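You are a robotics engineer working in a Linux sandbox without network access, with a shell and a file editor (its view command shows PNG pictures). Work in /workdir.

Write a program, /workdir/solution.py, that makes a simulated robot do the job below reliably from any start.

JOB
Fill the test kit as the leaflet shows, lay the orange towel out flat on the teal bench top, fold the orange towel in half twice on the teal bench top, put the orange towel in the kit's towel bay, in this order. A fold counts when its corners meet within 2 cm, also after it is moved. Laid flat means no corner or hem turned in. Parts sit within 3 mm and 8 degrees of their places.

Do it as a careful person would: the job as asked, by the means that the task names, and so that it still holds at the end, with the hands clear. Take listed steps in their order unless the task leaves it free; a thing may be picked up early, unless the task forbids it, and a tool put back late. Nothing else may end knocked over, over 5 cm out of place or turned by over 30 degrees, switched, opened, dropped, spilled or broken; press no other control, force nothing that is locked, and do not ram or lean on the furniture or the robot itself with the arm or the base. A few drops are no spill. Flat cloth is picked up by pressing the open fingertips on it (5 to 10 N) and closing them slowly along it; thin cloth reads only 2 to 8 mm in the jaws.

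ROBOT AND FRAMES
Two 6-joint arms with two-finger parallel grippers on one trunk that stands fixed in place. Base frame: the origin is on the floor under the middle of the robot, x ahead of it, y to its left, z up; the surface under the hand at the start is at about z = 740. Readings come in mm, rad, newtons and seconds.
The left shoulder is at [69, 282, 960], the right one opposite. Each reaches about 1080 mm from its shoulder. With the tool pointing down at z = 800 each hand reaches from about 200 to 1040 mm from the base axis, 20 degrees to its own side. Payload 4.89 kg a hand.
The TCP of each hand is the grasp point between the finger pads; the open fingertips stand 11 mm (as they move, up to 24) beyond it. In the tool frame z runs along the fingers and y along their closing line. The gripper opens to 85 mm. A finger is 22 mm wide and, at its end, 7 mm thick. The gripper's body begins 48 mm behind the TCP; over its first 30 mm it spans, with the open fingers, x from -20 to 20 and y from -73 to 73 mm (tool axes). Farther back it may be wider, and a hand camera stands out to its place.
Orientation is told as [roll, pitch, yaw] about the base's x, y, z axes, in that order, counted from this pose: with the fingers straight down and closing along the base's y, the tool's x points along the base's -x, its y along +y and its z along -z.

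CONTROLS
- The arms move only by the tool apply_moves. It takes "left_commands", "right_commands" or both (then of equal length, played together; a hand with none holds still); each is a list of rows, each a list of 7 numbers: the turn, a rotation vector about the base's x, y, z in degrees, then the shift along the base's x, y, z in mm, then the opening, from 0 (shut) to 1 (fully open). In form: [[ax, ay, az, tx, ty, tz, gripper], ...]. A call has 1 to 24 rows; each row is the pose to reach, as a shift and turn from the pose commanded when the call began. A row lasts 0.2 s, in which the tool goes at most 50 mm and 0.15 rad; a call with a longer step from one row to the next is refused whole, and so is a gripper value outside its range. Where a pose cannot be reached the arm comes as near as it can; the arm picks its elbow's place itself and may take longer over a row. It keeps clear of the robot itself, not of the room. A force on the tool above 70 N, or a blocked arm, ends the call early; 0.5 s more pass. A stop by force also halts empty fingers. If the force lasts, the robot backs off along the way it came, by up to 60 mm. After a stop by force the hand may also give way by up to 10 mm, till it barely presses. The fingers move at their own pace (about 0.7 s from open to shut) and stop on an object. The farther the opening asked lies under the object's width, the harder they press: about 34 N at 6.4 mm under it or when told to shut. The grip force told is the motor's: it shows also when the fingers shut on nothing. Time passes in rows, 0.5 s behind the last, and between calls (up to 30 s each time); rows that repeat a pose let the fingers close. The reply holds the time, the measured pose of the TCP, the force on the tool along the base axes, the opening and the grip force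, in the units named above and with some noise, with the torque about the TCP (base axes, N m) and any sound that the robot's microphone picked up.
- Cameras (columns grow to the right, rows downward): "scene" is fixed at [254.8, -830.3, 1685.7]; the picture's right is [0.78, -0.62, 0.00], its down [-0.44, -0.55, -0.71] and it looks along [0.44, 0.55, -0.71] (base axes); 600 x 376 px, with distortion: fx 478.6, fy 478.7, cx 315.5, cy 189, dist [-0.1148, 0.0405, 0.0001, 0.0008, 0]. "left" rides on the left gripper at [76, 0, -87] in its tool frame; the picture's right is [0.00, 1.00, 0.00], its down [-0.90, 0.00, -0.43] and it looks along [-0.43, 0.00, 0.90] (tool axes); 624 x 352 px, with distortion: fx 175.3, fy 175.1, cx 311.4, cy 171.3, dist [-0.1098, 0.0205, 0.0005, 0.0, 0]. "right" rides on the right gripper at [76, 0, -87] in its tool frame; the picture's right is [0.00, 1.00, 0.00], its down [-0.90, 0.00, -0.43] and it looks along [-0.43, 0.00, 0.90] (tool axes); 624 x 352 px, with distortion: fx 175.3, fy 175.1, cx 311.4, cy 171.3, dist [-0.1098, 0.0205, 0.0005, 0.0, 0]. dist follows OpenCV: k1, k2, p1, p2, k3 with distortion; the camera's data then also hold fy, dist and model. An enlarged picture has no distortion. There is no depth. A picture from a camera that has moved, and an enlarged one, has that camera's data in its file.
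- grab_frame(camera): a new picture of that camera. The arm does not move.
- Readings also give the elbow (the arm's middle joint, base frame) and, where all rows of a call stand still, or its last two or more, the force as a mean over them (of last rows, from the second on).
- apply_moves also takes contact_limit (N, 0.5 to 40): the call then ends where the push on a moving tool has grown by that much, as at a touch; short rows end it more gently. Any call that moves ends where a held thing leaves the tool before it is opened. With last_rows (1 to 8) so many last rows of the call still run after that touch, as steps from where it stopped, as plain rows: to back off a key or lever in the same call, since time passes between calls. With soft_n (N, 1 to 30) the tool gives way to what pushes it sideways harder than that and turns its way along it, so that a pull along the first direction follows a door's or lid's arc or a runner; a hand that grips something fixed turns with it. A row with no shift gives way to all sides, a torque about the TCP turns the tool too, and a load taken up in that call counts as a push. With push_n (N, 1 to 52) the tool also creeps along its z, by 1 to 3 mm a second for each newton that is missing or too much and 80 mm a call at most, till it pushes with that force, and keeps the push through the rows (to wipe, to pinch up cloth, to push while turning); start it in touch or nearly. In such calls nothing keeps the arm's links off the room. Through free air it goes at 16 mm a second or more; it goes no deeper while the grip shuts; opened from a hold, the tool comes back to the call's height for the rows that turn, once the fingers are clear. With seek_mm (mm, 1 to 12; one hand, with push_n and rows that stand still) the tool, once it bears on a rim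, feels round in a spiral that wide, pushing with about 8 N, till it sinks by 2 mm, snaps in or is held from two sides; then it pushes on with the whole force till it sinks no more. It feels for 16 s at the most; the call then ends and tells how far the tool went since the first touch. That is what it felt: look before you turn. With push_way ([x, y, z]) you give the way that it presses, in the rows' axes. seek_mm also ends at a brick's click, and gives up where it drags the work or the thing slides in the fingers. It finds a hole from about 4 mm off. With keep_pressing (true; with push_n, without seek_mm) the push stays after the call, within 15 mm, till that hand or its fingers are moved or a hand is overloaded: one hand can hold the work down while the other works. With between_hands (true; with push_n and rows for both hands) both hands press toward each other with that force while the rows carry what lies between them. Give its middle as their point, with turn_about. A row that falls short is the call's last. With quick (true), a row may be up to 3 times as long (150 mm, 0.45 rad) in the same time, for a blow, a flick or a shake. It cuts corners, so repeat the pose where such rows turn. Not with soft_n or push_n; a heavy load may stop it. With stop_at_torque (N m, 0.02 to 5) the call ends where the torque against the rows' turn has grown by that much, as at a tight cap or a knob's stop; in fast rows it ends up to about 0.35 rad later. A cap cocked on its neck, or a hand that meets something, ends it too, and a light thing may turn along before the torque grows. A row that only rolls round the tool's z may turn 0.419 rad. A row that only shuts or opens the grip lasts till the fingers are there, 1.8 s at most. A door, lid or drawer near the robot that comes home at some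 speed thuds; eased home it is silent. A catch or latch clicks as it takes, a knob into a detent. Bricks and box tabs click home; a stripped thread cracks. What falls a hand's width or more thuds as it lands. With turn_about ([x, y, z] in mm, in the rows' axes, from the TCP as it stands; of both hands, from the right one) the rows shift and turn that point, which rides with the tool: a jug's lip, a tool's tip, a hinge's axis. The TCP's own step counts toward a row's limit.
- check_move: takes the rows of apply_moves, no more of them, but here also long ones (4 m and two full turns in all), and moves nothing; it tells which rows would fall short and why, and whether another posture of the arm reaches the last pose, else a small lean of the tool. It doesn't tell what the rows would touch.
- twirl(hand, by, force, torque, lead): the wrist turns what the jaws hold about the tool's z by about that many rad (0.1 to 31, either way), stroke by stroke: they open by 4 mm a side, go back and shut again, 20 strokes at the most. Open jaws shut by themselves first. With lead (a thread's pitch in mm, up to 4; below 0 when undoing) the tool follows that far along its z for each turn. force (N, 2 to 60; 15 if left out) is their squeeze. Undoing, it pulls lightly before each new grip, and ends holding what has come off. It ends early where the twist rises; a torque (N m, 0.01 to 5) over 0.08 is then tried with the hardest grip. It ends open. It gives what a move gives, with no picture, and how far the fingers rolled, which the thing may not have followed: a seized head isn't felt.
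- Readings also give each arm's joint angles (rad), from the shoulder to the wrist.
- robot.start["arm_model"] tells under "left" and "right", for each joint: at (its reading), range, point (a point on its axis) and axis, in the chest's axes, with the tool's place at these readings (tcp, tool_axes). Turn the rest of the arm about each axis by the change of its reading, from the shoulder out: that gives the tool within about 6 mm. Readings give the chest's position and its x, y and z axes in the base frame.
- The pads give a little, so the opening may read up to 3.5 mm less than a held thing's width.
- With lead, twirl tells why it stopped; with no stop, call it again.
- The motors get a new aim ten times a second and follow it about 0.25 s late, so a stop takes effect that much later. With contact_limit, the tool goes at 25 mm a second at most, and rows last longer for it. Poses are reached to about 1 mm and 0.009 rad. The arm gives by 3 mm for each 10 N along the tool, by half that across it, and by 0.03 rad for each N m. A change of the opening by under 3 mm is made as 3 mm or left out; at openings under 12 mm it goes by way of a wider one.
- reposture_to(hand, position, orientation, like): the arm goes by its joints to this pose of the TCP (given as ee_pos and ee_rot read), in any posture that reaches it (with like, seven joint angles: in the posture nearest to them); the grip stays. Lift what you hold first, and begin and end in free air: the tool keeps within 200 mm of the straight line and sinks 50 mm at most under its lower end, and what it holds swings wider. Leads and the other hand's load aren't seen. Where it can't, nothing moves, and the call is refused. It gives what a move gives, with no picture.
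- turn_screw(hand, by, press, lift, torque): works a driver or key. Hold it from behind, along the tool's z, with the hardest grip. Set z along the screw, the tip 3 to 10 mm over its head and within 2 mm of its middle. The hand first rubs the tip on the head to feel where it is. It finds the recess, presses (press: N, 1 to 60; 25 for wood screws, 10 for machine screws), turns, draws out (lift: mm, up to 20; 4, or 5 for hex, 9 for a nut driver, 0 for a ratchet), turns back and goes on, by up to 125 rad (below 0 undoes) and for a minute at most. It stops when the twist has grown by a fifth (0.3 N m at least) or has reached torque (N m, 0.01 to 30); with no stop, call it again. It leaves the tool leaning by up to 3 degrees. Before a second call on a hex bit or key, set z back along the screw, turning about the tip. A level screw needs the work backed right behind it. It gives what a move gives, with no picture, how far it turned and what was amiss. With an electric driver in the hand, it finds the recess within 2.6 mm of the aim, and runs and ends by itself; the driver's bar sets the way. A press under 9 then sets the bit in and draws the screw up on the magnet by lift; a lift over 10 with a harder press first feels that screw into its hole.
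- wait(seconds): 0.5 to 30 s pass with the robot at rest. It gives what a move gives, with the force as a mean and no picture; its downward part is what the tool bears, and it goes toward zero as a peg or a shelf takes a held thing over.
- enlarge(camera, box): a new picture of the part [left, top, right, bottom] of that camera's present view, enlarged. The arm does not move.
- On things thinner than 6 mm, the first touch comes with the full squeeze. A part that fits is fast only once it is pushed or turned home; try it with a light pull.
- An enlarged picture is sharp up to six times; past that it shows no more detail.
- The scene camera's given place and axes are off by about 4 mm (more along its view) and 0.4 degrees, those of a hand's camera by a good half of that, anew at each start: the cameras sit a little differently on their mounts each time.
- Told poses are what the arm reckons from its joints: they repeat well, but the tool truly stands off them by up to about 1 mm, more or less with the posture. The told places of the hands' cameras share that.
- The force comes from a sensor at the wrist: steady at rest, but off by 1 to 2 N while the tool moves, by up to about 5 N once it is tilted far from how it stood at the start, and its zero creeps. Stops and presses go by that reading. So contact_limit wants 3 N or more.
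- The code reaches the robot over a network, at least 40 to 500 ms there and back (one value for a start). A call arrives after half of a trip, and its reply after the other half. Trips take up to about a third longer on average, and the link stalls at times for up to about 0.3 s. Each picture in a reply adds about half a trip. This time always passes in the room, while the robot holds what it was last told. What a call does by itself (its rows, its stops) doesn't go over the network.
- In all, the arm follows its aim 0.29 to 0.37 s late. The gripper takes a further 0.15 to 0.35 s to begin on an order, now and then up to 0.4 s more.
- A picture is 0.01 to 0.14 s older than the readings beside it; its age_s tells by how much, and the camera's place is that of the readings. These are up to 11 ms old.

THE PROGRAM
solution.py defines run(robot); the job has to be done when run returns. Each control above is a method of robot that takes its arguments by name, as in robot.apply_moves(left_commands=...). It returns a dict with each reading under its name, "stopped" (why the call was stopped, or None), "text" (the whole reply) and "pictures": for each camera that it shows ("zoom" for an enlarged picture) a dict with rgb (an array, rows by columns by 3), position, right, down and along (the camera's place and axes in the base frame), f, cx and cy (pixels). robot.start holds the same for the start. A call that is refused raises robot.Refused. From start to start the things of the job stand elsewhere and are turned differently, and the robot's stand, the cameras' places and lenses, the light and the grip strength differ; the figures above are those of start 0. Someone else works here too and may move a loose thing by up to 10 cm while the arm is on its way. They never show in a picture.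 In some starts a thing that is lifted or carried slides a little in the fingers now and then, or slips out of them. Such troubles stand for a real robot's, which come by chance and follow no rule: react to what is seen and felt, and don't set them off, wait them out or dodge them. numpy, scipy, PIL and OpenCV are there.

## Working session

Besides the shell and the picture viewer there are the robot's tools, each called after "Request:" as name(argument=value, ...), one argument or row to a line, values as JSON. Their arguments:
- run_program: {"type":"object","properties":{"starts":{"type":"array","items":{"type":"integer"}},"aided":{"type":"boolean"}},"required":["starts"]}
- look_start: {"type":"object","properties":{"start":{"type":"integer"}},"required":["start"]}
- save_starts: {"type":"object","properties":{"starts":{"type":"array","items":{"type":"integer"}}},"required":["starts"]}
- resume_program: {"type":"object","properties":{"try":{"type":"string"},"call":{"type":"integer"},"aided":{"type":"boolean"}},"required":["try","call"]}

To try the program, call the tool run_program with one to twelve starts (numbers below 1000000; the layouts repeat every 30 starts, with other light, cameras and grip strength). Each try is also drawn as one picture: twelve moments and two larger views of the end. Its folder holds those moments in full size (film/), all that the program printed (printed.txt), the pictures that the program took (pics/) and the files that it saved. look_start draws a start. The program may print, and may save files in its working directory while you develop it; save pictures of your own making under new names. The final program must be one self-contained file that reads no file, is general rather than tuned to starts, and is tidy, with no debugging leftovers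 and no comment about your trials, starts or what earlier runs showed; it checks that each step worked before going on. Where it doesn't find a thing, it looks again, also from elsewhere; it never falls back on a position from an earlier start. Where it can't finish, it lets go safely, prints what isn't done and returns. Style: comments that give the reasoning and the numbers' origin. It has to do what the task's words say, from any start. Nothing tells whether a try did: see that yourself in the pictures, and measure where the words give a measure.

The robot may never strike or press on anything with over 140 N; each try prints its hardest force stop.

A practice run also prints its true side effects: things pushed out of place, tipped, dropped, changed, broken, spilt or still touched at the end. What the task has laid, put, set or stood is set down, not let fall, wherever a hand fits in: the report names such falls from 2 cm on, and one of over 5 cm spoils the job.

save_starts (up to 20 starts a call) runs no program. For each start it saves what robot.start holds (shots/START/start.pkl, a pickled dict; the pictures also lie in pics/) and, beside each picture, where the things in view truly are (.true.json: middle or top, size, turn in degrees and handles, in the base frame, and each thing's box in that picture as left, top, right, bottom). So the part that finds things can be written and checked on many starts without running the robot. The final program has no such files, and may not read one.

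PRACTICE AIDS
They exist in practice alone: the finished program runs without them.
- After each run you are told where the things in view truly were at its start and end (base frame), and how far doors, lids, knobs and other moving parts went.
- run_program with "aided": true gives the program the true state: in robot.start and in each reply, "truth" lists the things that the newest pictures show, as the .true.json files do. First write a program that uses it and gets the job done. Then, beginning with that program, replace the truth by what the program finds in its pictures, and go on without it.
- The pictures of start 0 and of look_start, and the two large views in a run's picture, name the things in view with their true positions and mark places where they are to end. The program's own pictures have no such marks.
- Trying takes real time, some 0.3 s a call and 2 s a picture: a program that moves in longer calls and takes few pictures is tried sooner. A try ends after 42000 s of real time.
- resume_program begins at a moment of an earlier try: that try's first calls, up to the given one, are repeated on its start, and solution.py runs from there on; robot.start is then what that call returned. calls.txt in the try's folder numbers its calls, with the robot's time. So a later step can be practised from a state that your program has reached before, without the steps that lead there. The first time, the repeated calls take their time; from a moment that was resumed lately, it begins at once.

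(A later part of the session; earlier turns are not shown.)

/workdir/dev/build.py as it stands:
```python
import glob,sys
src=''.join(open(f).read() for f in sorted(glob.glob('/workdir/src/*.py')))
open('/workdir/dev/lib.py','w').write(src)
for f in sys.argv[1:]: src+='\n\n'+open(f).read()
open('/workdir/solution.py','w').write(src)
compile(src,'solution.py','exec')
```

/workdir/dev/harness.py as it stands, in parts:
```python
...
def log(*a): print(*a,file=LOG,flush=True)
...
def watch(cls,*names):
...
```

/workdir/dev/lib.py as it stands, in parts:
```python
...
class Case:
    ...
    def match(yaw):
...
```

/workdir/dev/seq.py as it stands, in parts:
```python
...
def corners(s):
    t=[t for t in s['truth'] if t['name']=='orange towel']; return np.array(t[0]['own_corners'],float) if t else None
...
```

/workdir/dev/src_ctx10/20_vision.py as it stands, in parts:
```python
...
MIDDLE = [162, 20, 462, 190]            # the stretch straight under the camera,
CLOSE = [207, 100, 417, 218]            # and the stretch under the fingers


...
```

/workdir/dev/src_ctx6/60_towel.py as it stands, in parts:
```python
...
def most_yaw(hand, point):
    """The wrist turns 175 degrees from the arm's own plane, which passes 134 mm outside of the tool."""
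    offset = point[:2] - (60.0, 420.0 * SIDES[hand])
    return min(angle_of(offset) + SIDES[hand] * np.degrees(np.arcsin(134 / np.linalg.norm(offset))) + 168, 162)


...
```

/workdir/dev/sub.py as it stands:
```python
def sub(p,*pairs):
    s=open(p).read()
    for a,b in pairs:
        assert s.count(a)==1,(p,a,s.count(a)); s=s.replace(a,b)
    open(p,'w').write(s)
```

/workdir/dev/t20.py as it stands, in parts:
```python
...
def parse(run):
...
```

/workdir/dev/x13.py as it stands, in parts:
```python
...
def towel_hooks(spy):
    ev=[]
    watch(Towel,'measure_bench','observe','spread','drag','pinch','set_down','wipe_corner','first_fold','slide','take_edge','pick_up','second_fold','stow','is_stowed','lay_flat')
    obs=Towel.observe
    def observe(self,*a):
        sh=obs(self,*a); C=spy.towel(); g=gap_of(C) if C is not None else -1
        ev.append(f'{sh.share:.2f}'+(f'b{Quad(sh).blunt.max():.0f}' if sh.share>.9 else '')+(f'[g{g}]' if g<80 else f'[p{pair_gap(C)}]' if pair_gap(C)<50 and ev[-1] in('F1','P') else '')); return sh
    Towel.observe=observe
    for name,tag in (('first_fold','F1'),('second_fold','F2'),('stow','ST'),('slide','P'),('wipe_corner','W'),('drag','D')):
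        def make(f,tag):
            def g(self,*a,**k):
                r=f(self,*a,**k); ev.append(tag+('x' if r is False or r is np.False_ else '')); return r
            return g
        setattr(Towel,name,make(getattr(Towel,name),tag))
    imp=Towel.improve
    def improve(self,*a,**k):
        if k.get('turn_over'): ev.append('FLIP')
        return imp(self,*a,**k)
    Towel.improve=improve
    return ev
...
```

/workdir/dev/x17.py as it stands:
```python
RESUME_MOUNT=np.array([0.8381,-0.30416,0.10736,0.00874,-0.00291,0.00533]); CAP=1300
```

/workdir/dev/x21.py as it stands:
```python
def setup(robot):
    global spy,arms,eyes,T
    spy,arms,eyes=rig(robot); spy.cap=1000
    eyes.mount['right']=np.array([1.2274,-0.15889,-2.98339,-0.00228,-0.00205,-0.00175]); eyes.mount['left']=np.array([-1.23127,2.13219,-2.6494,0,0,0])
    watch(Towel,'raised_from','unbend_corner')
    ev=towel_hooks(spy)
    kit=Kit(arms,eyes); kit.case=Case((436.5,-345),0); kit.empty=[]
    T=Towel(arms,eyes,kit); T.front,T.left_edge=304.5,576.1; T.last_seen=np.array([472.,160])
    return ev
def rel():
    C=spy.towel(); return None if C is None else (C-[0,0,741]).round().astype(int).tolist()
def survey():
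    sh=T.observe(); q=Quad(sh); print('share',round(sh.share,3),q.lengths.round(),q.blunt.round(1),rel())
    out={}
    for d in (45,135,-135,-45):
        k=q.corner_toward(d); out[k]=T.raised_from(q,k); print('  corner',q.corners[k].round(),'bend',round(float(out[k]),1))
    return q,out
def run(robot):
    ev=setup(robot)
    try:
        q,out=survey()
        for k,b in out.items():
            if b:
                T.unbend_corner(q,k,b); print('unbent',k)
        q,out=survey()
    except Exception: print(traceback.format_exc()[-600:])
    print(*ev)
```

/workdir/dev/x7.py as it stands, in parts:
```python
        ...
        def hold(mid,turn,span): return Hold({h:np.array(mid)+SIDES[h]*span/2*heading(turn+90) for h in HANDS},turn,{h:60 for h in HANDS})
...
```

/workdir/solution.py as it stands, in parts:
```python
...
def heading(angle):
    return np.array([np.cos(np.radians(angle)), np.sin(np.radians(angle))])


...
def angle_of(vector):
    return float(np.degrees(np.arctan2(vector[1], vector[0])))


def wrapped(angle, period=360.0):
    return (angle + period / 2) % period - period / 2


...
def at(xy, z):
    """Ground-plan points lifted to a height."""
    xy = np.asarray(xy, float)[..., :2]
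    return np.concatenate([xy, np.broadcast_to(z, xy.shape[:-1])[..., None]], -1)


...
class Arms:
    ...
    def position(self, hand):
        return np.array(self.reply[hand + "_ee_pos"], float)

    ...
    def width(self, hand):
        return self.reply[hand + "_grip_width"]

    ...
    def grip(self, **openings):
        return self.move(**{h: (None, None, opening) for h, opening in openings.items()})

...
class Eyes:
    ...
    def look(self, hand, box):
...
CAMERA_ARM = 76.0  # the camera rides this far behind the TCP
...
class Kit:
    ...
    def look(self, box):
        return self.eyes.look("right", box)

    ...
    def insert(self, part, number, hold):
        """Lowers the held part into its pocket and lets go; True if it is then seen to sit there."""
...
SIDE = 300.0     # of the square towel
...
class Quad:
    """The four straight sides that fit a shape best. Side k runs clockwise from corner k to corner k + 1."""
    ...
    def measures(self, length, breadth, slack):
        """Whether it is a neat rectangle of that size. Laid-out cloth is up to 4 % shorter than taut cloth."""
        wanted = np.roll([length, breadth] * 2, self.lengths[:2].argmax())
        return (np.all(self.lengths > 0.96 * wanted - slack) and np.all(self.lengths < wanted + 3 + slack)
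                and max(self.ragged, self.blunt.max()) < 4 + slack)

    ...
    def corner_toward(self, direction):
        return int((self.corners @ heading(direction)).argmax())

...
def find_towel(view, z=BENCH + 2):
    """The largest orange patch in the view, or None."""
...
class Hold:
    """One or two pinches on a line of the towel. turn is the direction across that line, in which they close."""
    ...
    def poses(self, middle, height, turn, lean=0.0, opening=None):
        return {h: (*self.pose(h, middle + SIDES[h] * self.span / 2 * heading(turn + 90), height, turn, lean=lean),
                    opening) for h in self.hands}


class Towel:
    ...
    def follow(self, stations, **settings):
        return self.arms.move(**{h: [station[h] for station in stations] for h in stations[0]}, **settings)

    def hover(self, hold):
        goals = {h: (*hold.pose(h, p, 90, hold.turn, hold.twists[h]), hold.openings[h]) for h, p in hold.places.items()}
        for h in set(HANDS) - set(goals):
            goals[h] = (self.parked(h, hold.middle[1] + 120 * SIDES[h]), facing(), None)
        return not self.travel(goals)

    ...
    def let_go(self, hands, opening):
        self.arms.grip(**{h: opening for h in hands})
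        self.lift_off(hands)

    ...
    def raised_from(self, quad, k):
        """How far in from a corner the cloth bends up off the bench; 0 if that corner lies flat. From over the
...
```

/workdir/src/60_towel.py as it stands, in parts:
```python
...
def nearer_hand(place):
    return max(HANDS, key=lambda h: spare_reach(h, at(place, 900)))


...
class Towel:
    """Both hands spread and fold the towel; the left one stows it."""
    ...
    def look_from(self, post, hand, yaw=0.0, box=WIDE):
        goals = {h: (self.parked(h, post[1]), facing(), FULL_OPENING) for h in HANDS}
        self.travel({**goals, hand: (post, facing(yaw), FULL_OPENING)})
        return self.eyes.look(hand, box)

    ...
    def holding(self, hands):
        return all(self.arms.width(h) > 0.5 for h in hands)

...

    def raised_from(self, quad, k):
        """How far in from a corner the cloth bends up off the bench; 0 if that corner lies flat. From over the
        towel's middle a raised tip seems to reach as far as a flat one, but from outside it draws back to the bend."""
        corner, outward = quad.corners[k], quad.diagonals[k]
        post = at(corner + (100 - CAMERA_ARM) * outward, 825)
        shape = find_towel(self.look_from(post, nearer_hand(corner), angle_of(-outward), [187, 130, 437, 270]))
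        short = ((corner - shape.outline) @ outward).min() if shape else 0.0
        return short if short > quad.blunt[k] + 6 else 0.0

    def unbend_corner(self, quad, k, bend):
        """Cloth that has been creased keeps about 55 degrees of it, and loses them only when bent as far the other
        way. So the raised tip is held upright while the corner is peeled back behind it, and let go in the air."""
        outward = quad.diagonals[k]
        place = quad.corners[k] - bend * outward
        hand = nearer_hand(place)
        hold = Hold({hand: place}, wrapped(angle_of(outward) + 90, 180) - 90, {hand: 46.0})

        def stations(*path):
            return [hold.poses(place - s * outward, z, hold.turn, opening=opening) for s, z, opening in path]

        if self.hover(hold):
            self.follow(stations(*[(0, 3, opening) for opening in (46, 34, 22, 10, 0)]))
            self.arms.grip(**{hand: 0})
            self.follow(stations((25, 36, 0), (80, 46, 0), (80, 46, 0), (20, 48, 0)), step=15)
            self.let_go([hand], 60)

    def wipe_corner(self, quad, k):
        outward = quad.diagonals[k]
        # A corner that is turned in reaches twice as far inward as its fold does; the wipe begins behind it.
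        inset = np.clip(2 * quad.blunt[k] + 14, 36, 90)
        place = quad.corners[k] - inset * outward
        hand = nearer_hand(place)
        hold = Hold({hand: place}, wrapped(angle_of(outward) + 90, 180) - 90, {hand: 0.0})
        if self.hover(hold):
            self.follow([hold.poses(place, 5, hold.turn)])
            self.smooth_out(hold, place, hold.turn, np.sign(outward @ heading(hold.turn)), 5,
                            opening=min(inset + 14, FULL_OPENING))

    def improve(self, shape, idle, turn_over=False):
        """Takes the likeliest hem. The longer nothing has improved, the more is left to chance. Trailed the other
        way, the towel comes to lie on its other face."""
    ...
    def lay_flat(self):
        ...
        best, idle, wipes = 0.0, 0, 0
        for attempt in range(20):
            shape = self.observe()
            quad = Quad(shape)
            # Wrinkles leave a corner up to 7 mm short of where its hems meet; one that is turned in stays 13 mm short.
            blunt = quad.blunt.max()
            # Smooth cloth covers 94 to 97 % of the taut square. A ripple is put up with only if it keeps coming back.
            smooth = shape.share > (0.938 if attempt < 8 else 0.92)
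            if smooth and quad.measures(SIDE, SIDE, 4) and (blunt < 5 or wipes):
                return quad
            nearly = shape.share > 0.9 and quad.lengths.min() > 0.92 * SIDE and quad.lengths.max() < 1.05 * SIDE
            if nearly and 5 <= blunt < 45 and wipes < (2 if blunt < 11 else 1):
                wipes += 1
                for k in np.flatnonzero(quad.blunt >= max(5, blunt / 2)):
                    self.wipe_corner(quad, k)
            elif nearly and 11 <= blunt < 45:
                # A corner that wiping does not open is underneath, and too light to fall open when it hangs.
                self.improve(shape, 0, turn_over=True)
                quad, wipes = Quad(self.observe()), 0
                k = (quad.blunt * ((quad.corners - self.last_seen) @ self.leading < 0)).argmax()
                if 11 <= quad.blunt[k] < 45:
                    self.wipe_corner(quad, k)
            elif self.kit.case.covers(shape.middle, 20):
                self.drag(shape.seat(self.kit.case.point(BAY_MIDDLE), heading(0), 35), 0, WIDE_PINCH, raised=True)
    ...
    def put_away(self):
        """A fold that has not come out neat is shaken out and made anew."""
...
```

```bash
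cd /workdir; cut -c1-420 runs/038_start216/log.txt | head -20; python3 - <<'EOF'
import cv2,numpy as np,glob
ims=[cv2.resize(cv2.imread(f),(392,280)) for f in sorted(glob.glob('runs/038_start216/side_*.png'))]
cv2.imwrite('out/a.png',np.vstack([np.hstack(ims[:4]),np.hstack(ims[4:])]))
EOF
```

```text
  #1 t580.2 r15 n14 L[347.2, 301.3, 853.8] F[0.5, 0.2, 1.3] w0.0 R[449.6, -329.5, 1049.1] F[0.1, 0.7, 0.0] w85.0  
  #2 t583.8 r36 n10 L[339.6, 308.2, 766.3] F[0.8, 0.1, 1.1] w0.0  
  #3 t598.9 r168 n2 L[346.7, 301.1, 803.0] F[0.8, 0.5, 0.8] w45.6  
  #4 t600.3 r176 n1 L[346.7, 300.9, 768.0] F[0.9, 0.2, 1.3] w45.6  
  #5 t607.4 r226 n4 L[346.9, 301.0, 767.7] F[1.0, 0.4, 0.8] w2.0  
  #6 t608.4 r234 n1 L[346.9, 301.0, 767.7] F[1.0, 0.4, 1.0] w2.0  
  #7 t610.7 r254 n7 L[374.5, 273.6, 827.4] F[0.4, 0.1, 1.0] w2.0  left hand out of reach, approached as far as the arm can: row 5 (row 5: the arm would meet the robot's body; short by 15.0 mm and 0.14 rad)
  #8 t612.1 r268 n6 L[375.2, 272.7, 828.2] F[0.7, 0.3, 1.0] w2.0  left hand out of reach, approached as far as the arm can: row 1 (row 1: the arm would meet the robot's body; short by 17.0 mm and 0.105 rad)
  #9 t613.6 r285 n7 L[375.2, 272.7, 828.2] F[0.6, 0.3, 1.1] w2.0  left hand out of reach, approached as far as the arm can: row 1 (row 1: the arm would meet the robot's body; short by 15.0 mm and 0.14 rad)
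  #10 t615.8 r305 n1 L[375.2, 272.7, 828.2] F[0.5, 0.1, 1.1] w60.8  
  #11 t616.9 r307 n1 L[375.5, 272.8, 838.7] F[0.8, 0.4, 1.0] w60.8  
observe 
  #12 t621.0 r317 n14 L[449.9, 490.7, 1049.2] F[0.9, 0.0, 0.9] w85.0 R[486.9, 160.6, 1079.3] F[-1.2, 0.8, 0.9] w85.0  
  #13 pic0 right [[319, 25, 747], [606, 9, 750], [623, 301, 741], [337, 310, 759]] open 1.0 top 759.0
observe -> ('S', 0.969, [469.3, 163.0], ('Q', [297.0, 293.0, 292.0, 297.0], [8.6, 3.9, 1.0, 3.1], 4.1))
raised_from ('Q', [297.0, 293.0, 292.0, 297.0], [8.6, 3.9, 1.0, 3.1], 4.1) 0 
  #14 t625.7 r328 n14 L[313.2, 338.8, 825.0] F[1.0, 0.7, 0.9] w85.0 R[449.7, -329.2, 1049.1] F[-1.1, 1.4, 0.9] w85.0  
  #15 pic1 left [[319, 25, 747], [606, 9, 750], [623, 301, 741], [337, 310, 759]] open 1.0 top 759.0
raised_from -> 27.93
```

View /workdir/out/a.png

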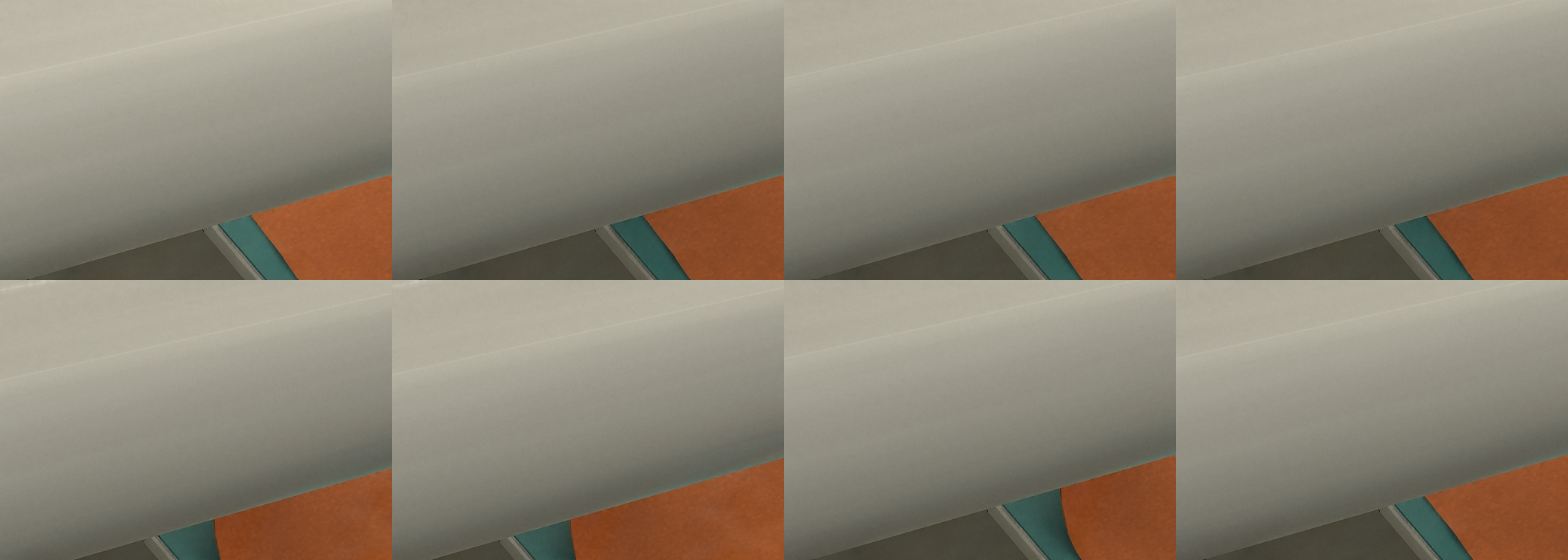

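```bash
cd /workdir; cat > dev/x22.py <<'EOF'
def peek(tag):
    eyes.look('left',[112,60,512,290]); print(tag,arms.position('left').round(),arms.width('left'),rel())
def run(robot):
    ev=setup(robot)
    try:
        corner,outward=np.array([330.,318]),heading(135); bend=24
        place=corner-bend*outward; hold=Hold({'left':place},-45,{'left':46.})
        def st(*path): return [hold.poses(place-s*outward,z,hold.turn,lean=-lean,opening=o) for s,z,lean,o in path]
        T.hover(hold)
        T.follow(st((0,4,0,46))); T.follow(st(*[(0,4,0,o) for o in (34,22,10,0)])); arms.grip(left=0); peek('held')
        T.follow(st((35,55,0,0),(110,70,0,0),(150,40,0,0),(150,9,0,0)),step=20); peek('low')
        T.follow(st((150,40,0,0),(110,70,0,0),(25,50,0,0)),step=20); peek('back')
        T.let_go(['left'],60); peek('free')
        sh=T.observe(); q=Quad(sh); print('share',round(sh.share,3),q.lengths.round(),q.blunt.round(1),rel()); print(T.raised_from(q,q.corner_toward(135)))
    except Exception: print(traceback.format_exc()[-600:])
EOF
python3 dev/build.py dev/harness.py dev/x13.py dev/x17.py dev/x21.py dev/x22.py; python3 -c "import ast;ast.parse(open('solution.py').read())"
```

```text
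(no output)
```

Request:
resume_program(
  try="035_start216",
  call=265,
  aided=true,
)

```text
start 216: the program ran to its end; ended at 604 s after 16 calls; force stops 0; side effects: none; picture: runs/039_start216/film.png
truly, at the start (base frame, mm): blue test gauge middle [443.0, 20.0, 755.0], turned -28.0 degrees; green test gauge middle [623.0, -169.0, 755.0], turned 123.0 degrees; red test gauge middle [363.0, -100.0, 755.0], turned -56.0 degrees; small test adapter middle [368.0, 0.0, 756.0], turned -1.0 degrees; test coupling middle [647.0, 52.0, 758.0], turned -92.0 degrees; medium test adapter middle [568.0, 85.0, 756.0], turned 58.0 degrees; test coupling middle [531.0, -78.0, 758.0], turned 7.0 degrees; large test adapter middle [527.0, -170.0, 756.0], turned 35.0 degrees; test coupling middle [588.0, -104.0, 758.0], turned -122.0 degrees; orange towel middle [457.0, 250.0, 759.0], its own corners [[507.0, 277.0, 741.0], [552.0, 219.0, 774.0], [363.0, 202.0, 741.0], [435.0, 330.0, 776.0]], 29% lying open; teal bench top top [650.0, -20.0, 740.0], turned -90.0 degrees; kit's towel bay top [572.0, -345.0, 744.0], turned -90.0 degrees; test kit leaflet middle [847.0, -227.0, 873.0], turned -88.0 degrees; test kit case middle [508.0, -345.0, 754.0], turned -90.0 degrees
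truly, at the end (base frame, mm): blue test gauge middle [437.0, -278.0, 767.0], turned -90.0 degrees; green test gauge middle [437.0, -346.0, 767.0], turned -91.0 degrees; red test gauge middle [437.0, -413.0, 767.0], turned -92.0 degrees; small test adapter middle [372.0, -292.0, 768.0], turned 30.0 degrees; test coupling middle [373.0, -261.0, 770.0], turned -99.0 degrees; medium test adapter middle [372.0, -359.0, 768.0], turned 85.0 degrees; test coupling middle [372.0, -393.0, 770.0], turned 47.0 degrees; large test adapter middle [372.0, -427.0, 768.0], turned 30.0 degrees; test coupling middle [372.0, -327.0, 770.0], turned -120.0 degrees; orange towel middle [468.0, 166.0, 741.0], its own corners [[318.0, 26.0, 747.0], [603.0, 11.0, 750.0], [622.0, 302.0, 741.0], [330.0, 318.0, 749.0]], 100% lying open; teal bench top top [650.0, -20.0, 740.0], turned -90.0 degrees; kit's towel bay top [572.0, -345.0, 744.0], turned -90.0 degrees; test kit case middle [508.0, -345.0, 754.0], turned -90.0 degrees
held [347. 302. 768.] 1.6 [[318, 25, 6], [605, 10, 9], [622, 302, 0], [347, 302, 25]]
low [453. 195. 773.] 1.6 [[318, 26, 6], [603, 11, 9], [622, 302, 0], [453, 195, 29]]
back [365. 284. 814.] 1.6 [[318, 26, 6], [603, 11, 9], [622, 302, 0], [365, 284, 70]]
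free [365. 283. 839.] 59.7 [[318, 26, 6], [603, 11, 9], [622, 302, 0], [330, 318, 8]]
share 0.965 [298. 290. 291. 297.] [4.8 4.3 1.3 3.5] [[318, 26, 6], [603, 11, 9], [622, 302, 0], [330, 318, 8]]
12.611768408843355
```

```bash
cd /workdir; python3 - <<'EOF'
import cv2,numpy as np,glob
F=sorted(glob.glob('runs/039_start216/pics/*_zoom.png'))
ims=[cv2.resize(cv2.imread(f),(520,291)) for f in F]
cv2.imwrite('out/a.png',np.vstack([np.hstack(ims[:3]),np.hstack(ims[3:6])]))
EOF
```

```text
(no output)
```

View /workdir/out/a.png

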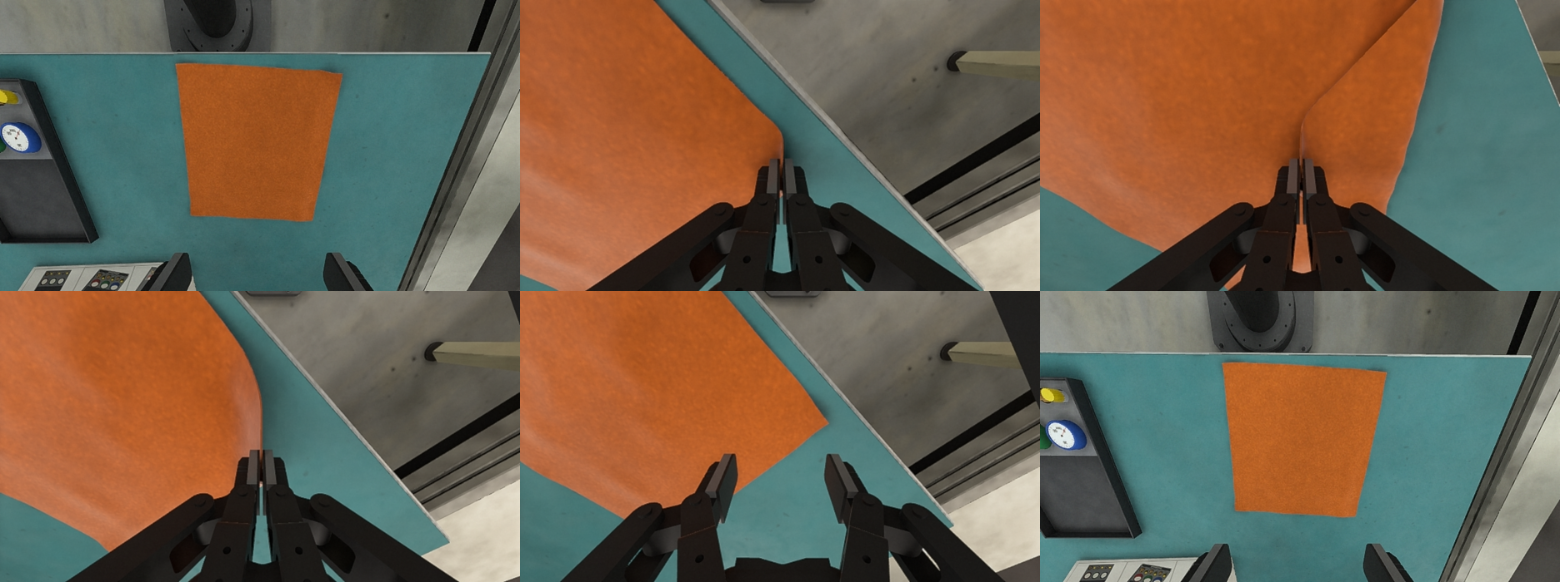

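```bash
cd /workdir
cat dev/t51.py | head -40; python3 dev/t51.py 029 030 031 033 035 | cut -c1-200
cat > dev/x22.py <<'EOF'
def peek(tag,hand):
    eyes.look(hand,[112,60,512,290]); print(tag,arms.position(hand).round(),arms.width(hand),rel())
def cure(corner,d,bend,grip,low,lean):
    outward=heading(d); place=np.array(corner,float)-bend*outward; hand='left'
    hold=Hold({hand:place},wrapped(d+90,180)-90,{hand:46.}); way=np.sign(outward@heading(hold.turn))
    def st(*path): return [hold.poses(place-s*outward,z,hold.turn,lean=way*lean,opening=o) for s,z,lean,o in path]
    T.hover(hold)
    T.follow(st(*[(0,grip,0,o) for o in (46,34,22,10,0)])); arms.grip(left=0); peek('held',hand)
    if arms.width(hand)>0.5:
        print(T.follow(st((35,55,0,0),(110,70,0,0),(150,40,lean,0),(150,low,lean,0)),step=20)); peek('low',hand)
        T.follow(st((150,40,lean,0),(110,70,0,0),(25,50,0,0)),step=20)
    T.let_go([hand],60); peek('free',hand)
def run(robot):
    ev=setup(robot)
    try:
        cure((330,318),135,24,3,6,15)
        cure((605,9),-48,13,1.5,5,0)
        q,out=survey()
    except Exception: print(traceback.format_exc()[-600:])
EOF
python3 dev/build.py dev/harness.py dev/x13.py dev/x17.py dev/x21.py dev/x22.py; python3 -c "import ast;ast.parse(open('solution.py').read())"
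```

```text
"""first attempts: near-flat states, up to the first fold"""
import sys,re,glob,numpy as np
for run in sorted(sum([glob.glob(f'runs/{r}_*') for r in sys.argv[1:]],[])):
    L=open(f'{run}/log.txt').read().split('\n'); C=None; out=[]; worst=0; done=False; last=None
    for l in L:
        m=re.match(r'\s+#\d+ pic(\d+) \w+ (\[\[.*\]\])',l)
        if m: C=np.array(eval(m[2])); n=m[1]
        m=re.match(r'(spread|drag|wipe_corner|first_fold) (?!->)',l)
        if m: out.append(m[1][0].upper()); last=m[1]
        m=re.match(r"observe -> \('S', ([\d.]+).*'Q', (\[.*?\]), (\[.*?\])",l)
        if m and C is not None:
            z=(C[:,2]-741)
            if last=='first_fold': 
                d=lambda i,j:np.linalg.norm(C[i]-C[j]); p=min(max(d(0,1),d(2,3)),max(d(0,3),d(1,2)))
                out.append(f'p{p:.0f} z{z.tolist()}'.replace(', ',',')); worst=max(worst,p-8); break
            if float(m[1])>.9:
                d=np.array([np.linalg.norm(C[k,:2]-C[(k+1)%4,:2]) for k in range(4)]); short=291-np.maximum(d,np.roll(d,1))
                mid=C[:,:2].mean(0); tags=[f"c{k}{'FN'[int(C[k,0]<mid[0])]}{'LR'[int(C[k,1]<mid[1])]}s{short[k]:.0f}z{z[k]}" for k in range(4) if short[k]>8 or z[k]>8]
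                out.append('['+' '.join(tags)+f']p{n}'*bool(tags)+']'*(not tags)); worst=max(worst,short.max(),z.max())
    if worst>11: print(run[5:].replace('start',''),*out)
    else: print(run[5:].replace('start',''),end=' ok; ')
029_122 ok; 029_123 ok; 029_124 ok; 029_132 ok; 029_133 ok; 029_135 ok; 029_136 ok; 029_137 ok; 029_139 ok; 029_143 S S [c0FRs31z0]p47 S [] F p6 z[1,0,1,1]
029_147 ok; 029_161 S S S S S [c2FRs-0z11]p43 F p22 z[0,4,11,0]
030_150 ok; 030_151 ok; 030_155 ok; 030_156 ok; 030_157 S S S S S S [c1FRs-1z15]p46 W W [c1FRs-3z14]p47 F p17 z[1,15,0,0]
030_158 ok; 030_159 ok; 030_160 ok; 030_164 ok; 030_168 ok; 030_170 ok; 030_171 ok; 031_122 S S S S S S [c0NRs9z0 c1NLs45z0 c2FLs8z14 c3FRs8z12]p51 S [c1FLs32z0 c3NRs4z12]p52 W [c1FLs30z0 c3NRs2z12]p5
031_151 ok; 031_159 ok; 031_172 ok; 031_173 ok; 031_174 ok; 031_175 S S S S S [c1FLs-0z12 c2FRs-2z9]p43 W [c1FLs-3z11 c2FRs-1z9]p44 F p15 z[0,13,9,0]
031_176 ok; 031_178 ok; 031_179 ok; 031_51 ok; 031_62 S S [c3NLs17z0]p38 W [c3NLs13z0]p39 S S S [c3NLs-1z10]p43 S [c3FLs-1z10]p44 W [c3FLs-1z10]p45 W [c3FLs-0z10]p46 S [c3FLs-2z9]p47 F p10 z[4,0,1,13]Traceback (most recent call last):
  File "/workdir/dev/t51.py", line 4, in <module>
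    L=open(f'{run}/log.txt').read().split('\n'); C=None; out=[]; worst=0; done=False; last=None
      ~~~~^^^^^^^^^^^^^^^^^^
FileNotFoundError: [Errno 2] No such file or directory: 'runs/033_start200/log.txt'
```

Request:
resume_program(
  try="035_start216",
  call=265,
  aided=true,
)

```text
start 216: the program ran to its end; ended at 657 s after 30 calls; force stops 0; side effects: none; picture: runs/040_start216/film.png
truly, at the start (base frame, mm): blue test gauge middle [443.0, 20.0, 755.0], turned -28.0 degrees; green test gauge middle [623.0, -169.0, 755.0], turned 123.0 degrees; red test gauge middle [363.0, -100.0, 755.0], turned -56.0 degrees; small test adapter middle [368.0, 0.0, 756.0], turned -1.0 degrees; test coupling middle [647.0, 52.0, 758.0], turned -92.0 degrees; medium test adapter middle [568.0, 85.0, 756.0], turned 58.0 degrees; test coupling middle [531.0, -78.0, 758.0], turned 7.0 degrees; large test adapter middle [527.0, -170.0, 756.0], turned 35.0 degrees; test coupling middle [588.0, -104.0, 758.0], turned -122.0 degrees; orange towel middle [457.0, 250.0, 759.0], its own corners [[507.0, 277.0, 741.0], [552.0, 219.0, 774.0], [363.0, 202.0, 741.0], [435.0, 330.0, 776.0]], 29% lying open; teal bench top top [650.0, -20.0, 740.0], turned -90.0 degrees; kit's towel bay top [572.0, -345.0, 744.0], turned -90.0 degrees; test kit leaflet middle [847.0, -227.0, 873.0], turned -88.0 degrees; test kit case middle [508.0, -345.0, 754.0], turned -90.0 degrees
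truly, at the end (base frame, mm): blue test gauge middle [437.0, -278.0, 767.0], turned -90.0 degrees; green test gauge middle [437.0, -346.0, 767.0], turned -91.0 degrees; red test gauge middle [437.0, -413.0, 767.0], turned -92.0 degrees; small test adapter middle [372.0, -292.0, 768.0], turned 30.0 degrees; test coupling middle [373.0, -261.0, 770.0], turned -99.0 degrees; medium test adapter middle [372.0, -359.0, 768.0], turned 85.0 degrees; test coupling middle [372.0, -393.0, 770.0], turned 47.0 degrees; large test adapter middle [372.0, -427.0, 768.0], turned 30.0 degrees; test coupling middle [372.0, -327.0, 770.0], turned -120.0 degrees; orange towel middle [476.0, 156.0, 741.0], its own corners [[326.0, 17.0, 747.0], [612.0, 3.0, 741.0], [630.0, 293.0, 741.0], [338.0, 310.0, 745.0]], 100% lying open; teal bench top top [650.0, -20.0, 740.0], turned -90.0 degrees; kit's towel bay top [572.0, -345.0, 744.0], turned -90.0 degrees; test kit leaflet middle [847.0, -227.0, 873.0], turned -88.0 degrees; test kit case middle [508.0, -345.0, 754.0], turned -90.0 degrees
held [347. 301. 767.] 1.6 [[319, 25, 6], [605, 10, 9], [622, 302, 0], [347, 302, 25]]
None
low [448. 199. 770.] 1.6 [[319, 25, 6], [605, 10, 9], [622, 302, 0], [449, 200, 28]]
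free [364. 283. 839.] 60.1 [[319, 25, 6], [605, 10, 9], [622, 302, 0], [330, 317, 4]]
held [597.  19. 766.] 2.0 [[326, 17, 6], [598, 20, 9], [631, 293, 0], [339, 309, 4]]
None
low [496. 130. 769.] 2.0 [[326, 17, 6], [497, 132, 13], [630, 293, 0], [338, 310, 4]]
free [579.  37. 839.] 60.5 [[326, 17, 6], [612, 3, 0], [630, 293, 0], [338, 310, 4]]
share 0.968 [296. 294. 294. 295.] [4.8 3.3 7.6 3.6] [[326, 17, 6], [612, 3, 0], [630, 293, 0], [338, 310, 4]]
  corner [631. 292.] bend 0.0
  corner [336. 313.] bend 0.0
  corner [321.  18.] bend 0.0
  corner [614.  -2.] bend 0.0
```

```bash
cd /workdir
cat > dev/t56.py <<'EOF'
"""corner heights before each first fold, and what came of it"""
import sys,re,glob,numpy as np
for run in sorted(sum([glob.glob(f'runs/{r}_*') for r in sys.argv[1:]],[])):
    L=open(f'{run}/log.txt').read().split('\n'); C=None; rows=[]; last=None
    for l in L:
        m=re.match(r'\s+#\d+ pic(\d+) \w+ (\[\[.*\]\])',l)
        if m: C=np.array(eval(m[2])); n=m[1]
        m=re.match(r'(spread|drag|wipe_corner|first_fold|second_fold|stow|lay_flat) (?!->)',l)
        if m:
            if m[1]=='first_fold':
                z=C[:,2]-741; mid=C[:,:2].mean(0); d=np.array([np.linalg.norm(C[k,:2]-C[(k+1)%4,:2]) for k in range(4)])
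                rows.append([z.max(),run[5:].replace('start','')+' '+' '.join(f"c{k}{'FN'[int(C[k,0]<mid[0])]}{'LR'[int(C[k,1]<mid[1])]}z{z[k]}" for k in range(4) if z[k]>4)])
            last=m[1]
        m=re.match(r'(second_fold|stow) ->',l)
        if m: last=m[1]+'!'
        if l.startswith('observe ->') and C is not None and last in('first_fold','second_fold!','stow!'):
            d=lambda i,j:np.linalg.norm(C[i]-C[j]); p=min(max(d(0,1),d(2,3)),max(d(0,3),d(1,2))); g=max(d(i,j) for i in range(4) for j in range(4))
            rows[-1].append(f'p{p:.0f}' if last=='first_fold' else f'g{g:.0f}'); last=None
    for r in rows: print(*r)
EOF
python3 dev/t56.py 027 029 030 031 035 | sort -n | awk '$1>4' | cut -c1-100; python3 dev/t56.py 029 030 031 035 | sort -n | awk '$1<=4{printf "%s:%s,%s,%s  ",$2,$3,$4,$5}'
```

```text
5 030_150 c1NRz5 p4 g11 g9
5 030_171 c1FRz5 p13 g17 g18
5 035_220 c1FLz5 p7 g15 g13
6 035_213 c1FLz6 p10 g16 g16
7 027_120 c1FRz7 p12 g10 g13
7 029_137 c2FLz7 p9 g19 g14
8 031_176 c0FRz8 p8 g12 g9
8 031_62 c3FRz8 p14 g10 g17
9 027_123 c0NRz9 p7 g10 g52
9 031_62 c3FLz9 p10
11 029_161 c2FRz11 p22 g29
11 031_175 c1FLz11 c2FRz9 p15 g12 g11
11 035_219 c0FRz5 c1NRz11 c3FLz10 p28
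11 035_222 c1FRz11 c3NLz11 p28 g28 g27
12 035_222 c0NLz5 c1FLz9 c3NRz12 p29 g32 g17
13 035_221 c1NLz13 p67 g69
14 030_157 c1FRz14 p17 g11 g11
14 035_213 c1FRz14 p13 g9 g13
14 035_219 c1NLz14 c3FRz6 p33 g27 g31
15 035_214 c1NRz15 p26 g27 g22
16 035_215 c1NRz16 p7 g10 g7
18 035_216 c0NRz6 c1FRz9 c3NLz18 p52 g48
20 035_216 c1NLz9 c3FRz20 p19 g18 g21
21 035_216 c0NRz7 c3NLz21 p29
22 035_216 c3FLz22 p28 g29 g27
030_156:p5,g7,g7  035_219:p8,g13,g12  035_223:p17,g21,g30  029_122:p6,g10,g10  029_124:p9,g16,g9  029_132:p9,g11,g7  029_135:p9,g9,g10  029_136:p8,g13,g13  030_158:p8,g13,g8  030_159:p6,g10,g10  030_160:p10,g11,g10  030_164:p9,g12,g12  031_122:p6,g11,g12  031_151:p10,g11,g12  031_172:p8,g9,g8  031_173:p10,g12,g11  031_51:p9,g12,  035_212:p5,g11,  035_212:p9,g11,g9  035_214:p6,g8,  035_214:p7,g9,g13  035_218:p7,g12,  035_220:p10,g11,  035_223:p7,g8,g9  029_123:p7,g13,g14  029_133:p6,,  029_133:p6,g13,g10  030_155:p7,g7,g5  031_159:p7,g7,g8  031_179:p6,g9,g12  035_215:p5,g6,g7  035_217:p9,g10,g13  035_218:p21,g12,g13  035_219:p10,g14,g13  029_139:p7,g12,g9  029_161:p8,g15,g9  030_168:p7,g9,g17  030_170:p9,g13,g12  035_222:p8,g10,  029_143:p6,g18,g16  029_147:p9,g21,g28  031_178:p12,g12,g13  035_217:p7,g12,g13  
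```

```bash
cd /workdir; python3 - <<'EOF'
import cv2,numpy as np,glob
F=sorted(glob.glob('runs/040_start216/pics/*_zoom.png')); G=sorted(glob.glob('runs/037_start216/pics/*_zoom.png'))
print(len(F))
def crop(f,b): im=cv2.imread(f); return cv2.resize(im[b[1]:b[3],b[0]:b[2]],(520,291))
ims=[crop(G[5],(150,80,474,262)),crop(F[4],(190,130,434,267)),crop(F[5],(190,130,434,267)),crop(F[6],(150,80,474,262)),crop(F[11],(150,80,474,262)),crop(F[9],(150,80,474,262))]
cv2.imwrite('out/a.png',np.vstack([np.hstack(ims[:3]),np.hstack(ims[3:6])]))
EOF
```

```text
12
```

View /workdir/out/a.png

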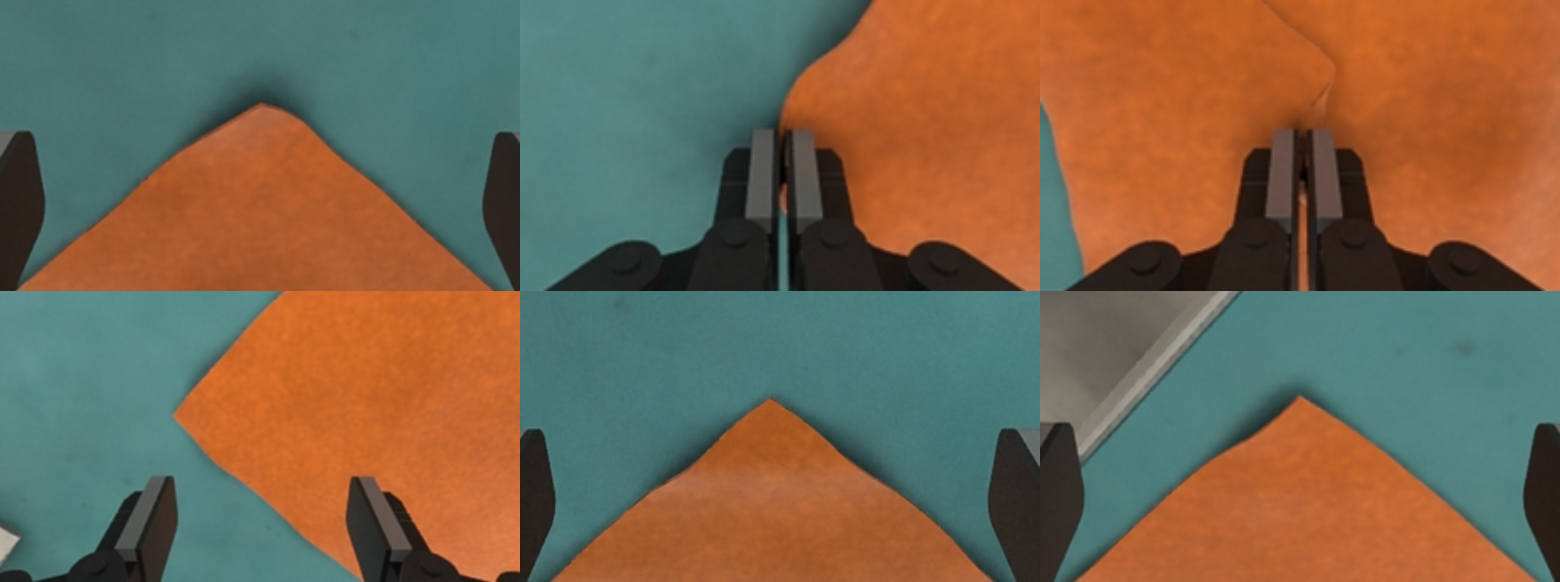

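```bash
cd /workdir; cp -r src dev/src_ctx11; python3 - <<'EOF'
import re
p='src/60_towel.py'; s=open(p).read()
a=s.index('    def raised_from('); b=s.index('    def wipe_corner(')
new='''    def raised_from(self, quad, k):
        """How far in from a corner the cloth bends up off the bench; 0 if that corner lies low enough. From over the
        towel's middle a raised tip seems to lie farther out by half its height, and from outside as much farther in."""
        corner, outward = quad.corners[k], quad.diagonals[k]
        hand, post = nearer_hand(corner), at(corner + (100 - CAMERA_ARM) * outward, 825)
        close = find_towel(self.look_from(post, hand, min(angle_of(-outward), most_yaw(hand, post)), CORNER))
        from_above, from_outside = (((corner - s.outline) @ outward).min() for s in (quad.shape, close or quad.shape))
        # The half nearer the robot lands on its face in the first fold, which tucks even a small raised tip under.
        return from_outside if from_outside - from_above > (8.5 if outward[0] < 0 else 15) else 0.0

    def unbend_corner(self, quad, k, bend):
        """Cloth that has been creased keeps about 55 degrees of it, and loses them only when bent as far the other
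        way. So the raised tip is held upright while the corner is peeled back and brought down behind it."""
        outward, bend = quad.diagonals[k], max(bend, 13)
        place = quad.corners[k] - bend * outward
        hand = nearer_hand(place)
        hold = Hold({hand: place}, wrapped(angle_of(outward) + 90, 180) - 90, {hand: 46.0})
        # A longer crease is stiffer and needs the sharper bend.
        low, lean = np.interp(bend, [13, 24], [11, 6]), np.interp(bend, [13, 24], [0, 15])

        def stations(*path):
            return [hold.poses(place - s * outward, z, hold.turn, tilt * np.sign(outward @ heading(hold.turn)), opening)
                    for s, z, tilt, opening in path]

        if not self.hover(hold):
            return
        self.follow(stations(*[(0, 2, 0, opening) for opening in (46, 34, 22, 10, 0)]))
        self.arms.grip(**{hand: 0})
        if self.holding([hand]):
            self.follow(stations((35, 55, 0, 0), (110, 70, 0, 0), (150, 40, 0, 0), (150, low, 0, 0),
                                 (150, low, lean, 0)), step=20)
            self.follow(stations((150, 40, 0, 0), (110, 70, 0, 0), (25, 50, 0, 0)), step=20)
        self.let_go([hand], 60)

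    def level_corners(self, quad):
        """Unbends the corners that stand up. Returns the new outline, or None if it is a full square no longer."""
        for direction in map(angle_of, quad.diagonals):
            for _ in range(2):
                k = quad.corner_toward(direction)
                bend = self.raised_from(quad, k)
                if not bend:
                    break
                self.unbend_corner(quad, k, bend)
                quad = Quad(self.observe())
                if not quad.measures(SIDE, SIDE, 7):
                    return None
        return quad

'''
s=s[:a]+new+s[b:]
old='''            if smooth and quad.measures(SIDE, SIDE, 4) and (blunt < 5 or wipes):
                return quad
            nearly = shape.share > 0.9 and quad.lengths.min() > 0.92 * SIDE and quad.lengths.max() < 1.05 * SIDE
            if nearly and 5 <= blunt'''
newt='''            nearly = shape.share > 0.9 and quad.lengths.min() > 0.92 * SIDE and quad.lengths.max() < 1.05 * SIDE
            if smooth and quad.measures(SIDE, SIDE, 4) and (blunt < 5 or wipes):
                quad, wipes = self.level_corners(quad), 0
                if quad:
                    return quad
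            elif nearly and 5 <= blunt'''
assert old in s; s=s.replace(old,newt); open(p,'w').write(s)
p='src/20_vision.py'; s=open(p).read()
old='''CLOSE = [207, 100, 417, 218]            # and the stretch under the fingers
'''
new='''CLOSE = [207, 100, 417, 218]            # the stretch under the fingers,
CORNER = [187, 130, 437, 270]           # and that between and beyond them
'''
assert old in s; open(p,'w').write(s.replace(old,new))
EOF
python3 - <<'EOF'
import sys; sys.path.insert(0,'/workdir/dev')
from sub import sub
sub('/workdir/dev/x13.py',("'is_stowed','lay_flat')","'is_stowed','lay_flat','raised_from','unbend_corner')"),("('drag','D')):","('drag','D'),('unbend_corner','U')):"),
 ("ev.append(f'{sh.share:.2f}'+(f'b{Quad(sh).blunt.max():.0f}' if sh.share>.9 else '')","ev.append(f'{sh.share:.2f}'+(f'b{Quad(sh).blunt.max():.0f}'+(f'z{C[:,2].max()-741:.0f}' if C is not None else '') if sh.share>.9 else '')"))
sub('/workdir/dev/x21.py',("    watch(Towel,'raised_from','unbend_corner')\n",""))
EOF
cat > dev/x22.py <<'EOF'
def run(robot):
    ev=setup(robot); Towel.measure_bench=lambda s:None
    try:
        q=Quad(T.observe()); T.unbend_corner(q,q.corner_toward(-45),13); T.observe(); print(rel())
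        T.put_away(); print(rel())
    except Exception: print(traceback.format_exc()[-600:])
    print(*ev)
EOF
python3 dev/build.py; awk 'length>120' solution.py; python3 dev/mock2.py; python3 dev/mock3.py | tail -3; python3 dev/build.py dev/harness.py dev/x13.py dev/x17.py dev/x21.py dev/x22.py; python3 -c "import ast;ast.parse(open('solution.py').read())"
```

```text
LOW left [444.99880217 450.45937267 746.22623911]
LOW left [457.08442    606.47203143 745.23339327]
LOW left [444.76044695 427.2919782  746.22623911]
LOW left [429.89983087 606.48201104 745.23339327]
The towel lies folded in its bay.
Not done: these pockets of the kit are empty: red, green, blue, large, medium, small, coupling, coupling, coupling.
mock time 164 state 5
Not done: the towel is not stowed. What stopped the work: the towel does not lie flat.
Not done: these pockets of the kit are empty: red, green, blue, large, medium, small, coupling, coupling, coupling.
mock time 506 state 0
```

Request:
resume_program(
  try="035_start216",
  call=265,
  aided=true,
)

```text
start 216: the program ran to its end; ended at 1004 s after 155 calls; force stops 0; side effects: none; picture: runs/041_start216/film.png
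truly, at the start (base frame, mm): blue test gauge middle [443.0, 20.0, 755.0], turned -28.0 degrees; green test gauge middle [623.0, -169.0, 755.0], turned 123.0 degrees; red test gauge middle [363.0, -100.0, 755.0], turned -56.0 degrees; small test adapter middle [368.0, 0.0, 756.0], turned -1.0 degrees; test coupling middle [647.0, 52.0, 758.0], turned -92.0 degrees; medium test adapter middle [568.0, 85.0, 756.0], turned 58.0 degrees; test coupling middle [531.0, -78.0, 758.0], turned 7.0 degrees; large test adapter middle [527.0, -170.0, 756.0], turned 35.0 degrees; test coupling middle [588.0, -104.0, 758.0], turned -122.0 degrees; orange towel middle [457.0, 250.0, 759.0], its own corners [[507.0, 277.0, 741.0], [552.0, 219.0, 774.0], [363.0, 202.0, 741.0], [435.0, 330.0, 776.0]], 29% lying open; teal bench top top [650.0, -20.0, 740.0], turned -90.0 degrees; kit's towel bay top [572.0, -345.0, 744.0], turned -90.0 degrees; test kit leaflet middle [847.0, -227.0, 873.0], turned -88.0 degrees; test kit case middle [508.0, -345.0, 754.0], turned -90.0 degrees
truly, at the end (base frame, mm): blue test gauge middle [437.0, -278.0, 767.0], turned -90.0 degrees; green test gauge middle [437.0, -346.0, 767.0], turned -91.0 degrees; red test gauge middle [437.0, -413.0, 767.0], turned -92.0 degrees; small test adapter middle [372.0, -292.0, 768.0], turned 30.0 degrees; test coupling middle [373.0, -261.0, 770.0], turned -99.0 degrees; medium test adapter middle [372.0, -359.0, 768.0], turned 85.0 degrees; test coupling middle [372.0, -393.0, 770.0], turned 47.0 degrees; large test adapter middle [372.0, -427.0, 768.0], turned 30.0 degrees; test coupling middle [372.0, -327.0, 770.0], turned -120.0 degrees; orange towel middle [425.0, 181.0, 741.0], its own corners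 [[286.0, 37.0, 734.0], [298.0, 292.0, 740.0], [570.0, 328.0, 741.0], [576.0, 41.0, 741.0]], 98% lying open; teal bench top top [650.0, -20.0, 740.0], turned -90.0 degrees; kit's towel bay top [572.0, -345.0, 744.0], turned -90.0 degrees; test kit leaflet middle [847.0, -227.0, 873.0], turned -88.0 degrees; test kit case middle [508.0, -345.0, 754.0], turned -90.0 degrees
[[321, 22, 6], [610, 4, 3], [627, 297, 0], [340, 310, 19]]
{h: goal(h, heights[h], openings[h]) for h in hands})
    ~~~~~~~~~~~~~~^^^^^^^^^^^^^^^^^^^^^^^^^^^^^^^^^^^^^^^^^^^^^^^^^^^^^^^^
  File "solution.py", line 134, in move
    return self.play(paths, options or {})
           ~~~~~~~~~^^^^^^^^^^^^^^^^^^^^^^
  File "solution.py", line 145, in play
    self.reply = self.robot.apply_moves(**commands, **options)
                 ~~~~~~~~~~~~~~~~~~~~~~^^^^^^^^^^^^^^^^^^^^^^^
  File "solution.py", line 1912, in apply_moves
    if s.t>s.cap or time.time()-T0>s.realcap: raise Cap()
                                              ^^^^^^^^^^^
<run_path>.Cap

0.97b4z18 U 0.97b4z19 0.97b3z19 U 0.97b6z9 U 0.97b5z7 F1 0.50[p9] P 0.49[p8] F2 0.25[g20] P 0.26[g26] ST 0.26[g26] 0.27[g26] D 0.39 0.45 0.70 0.94b20z0 W 0.94b21z0 FLIP
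```

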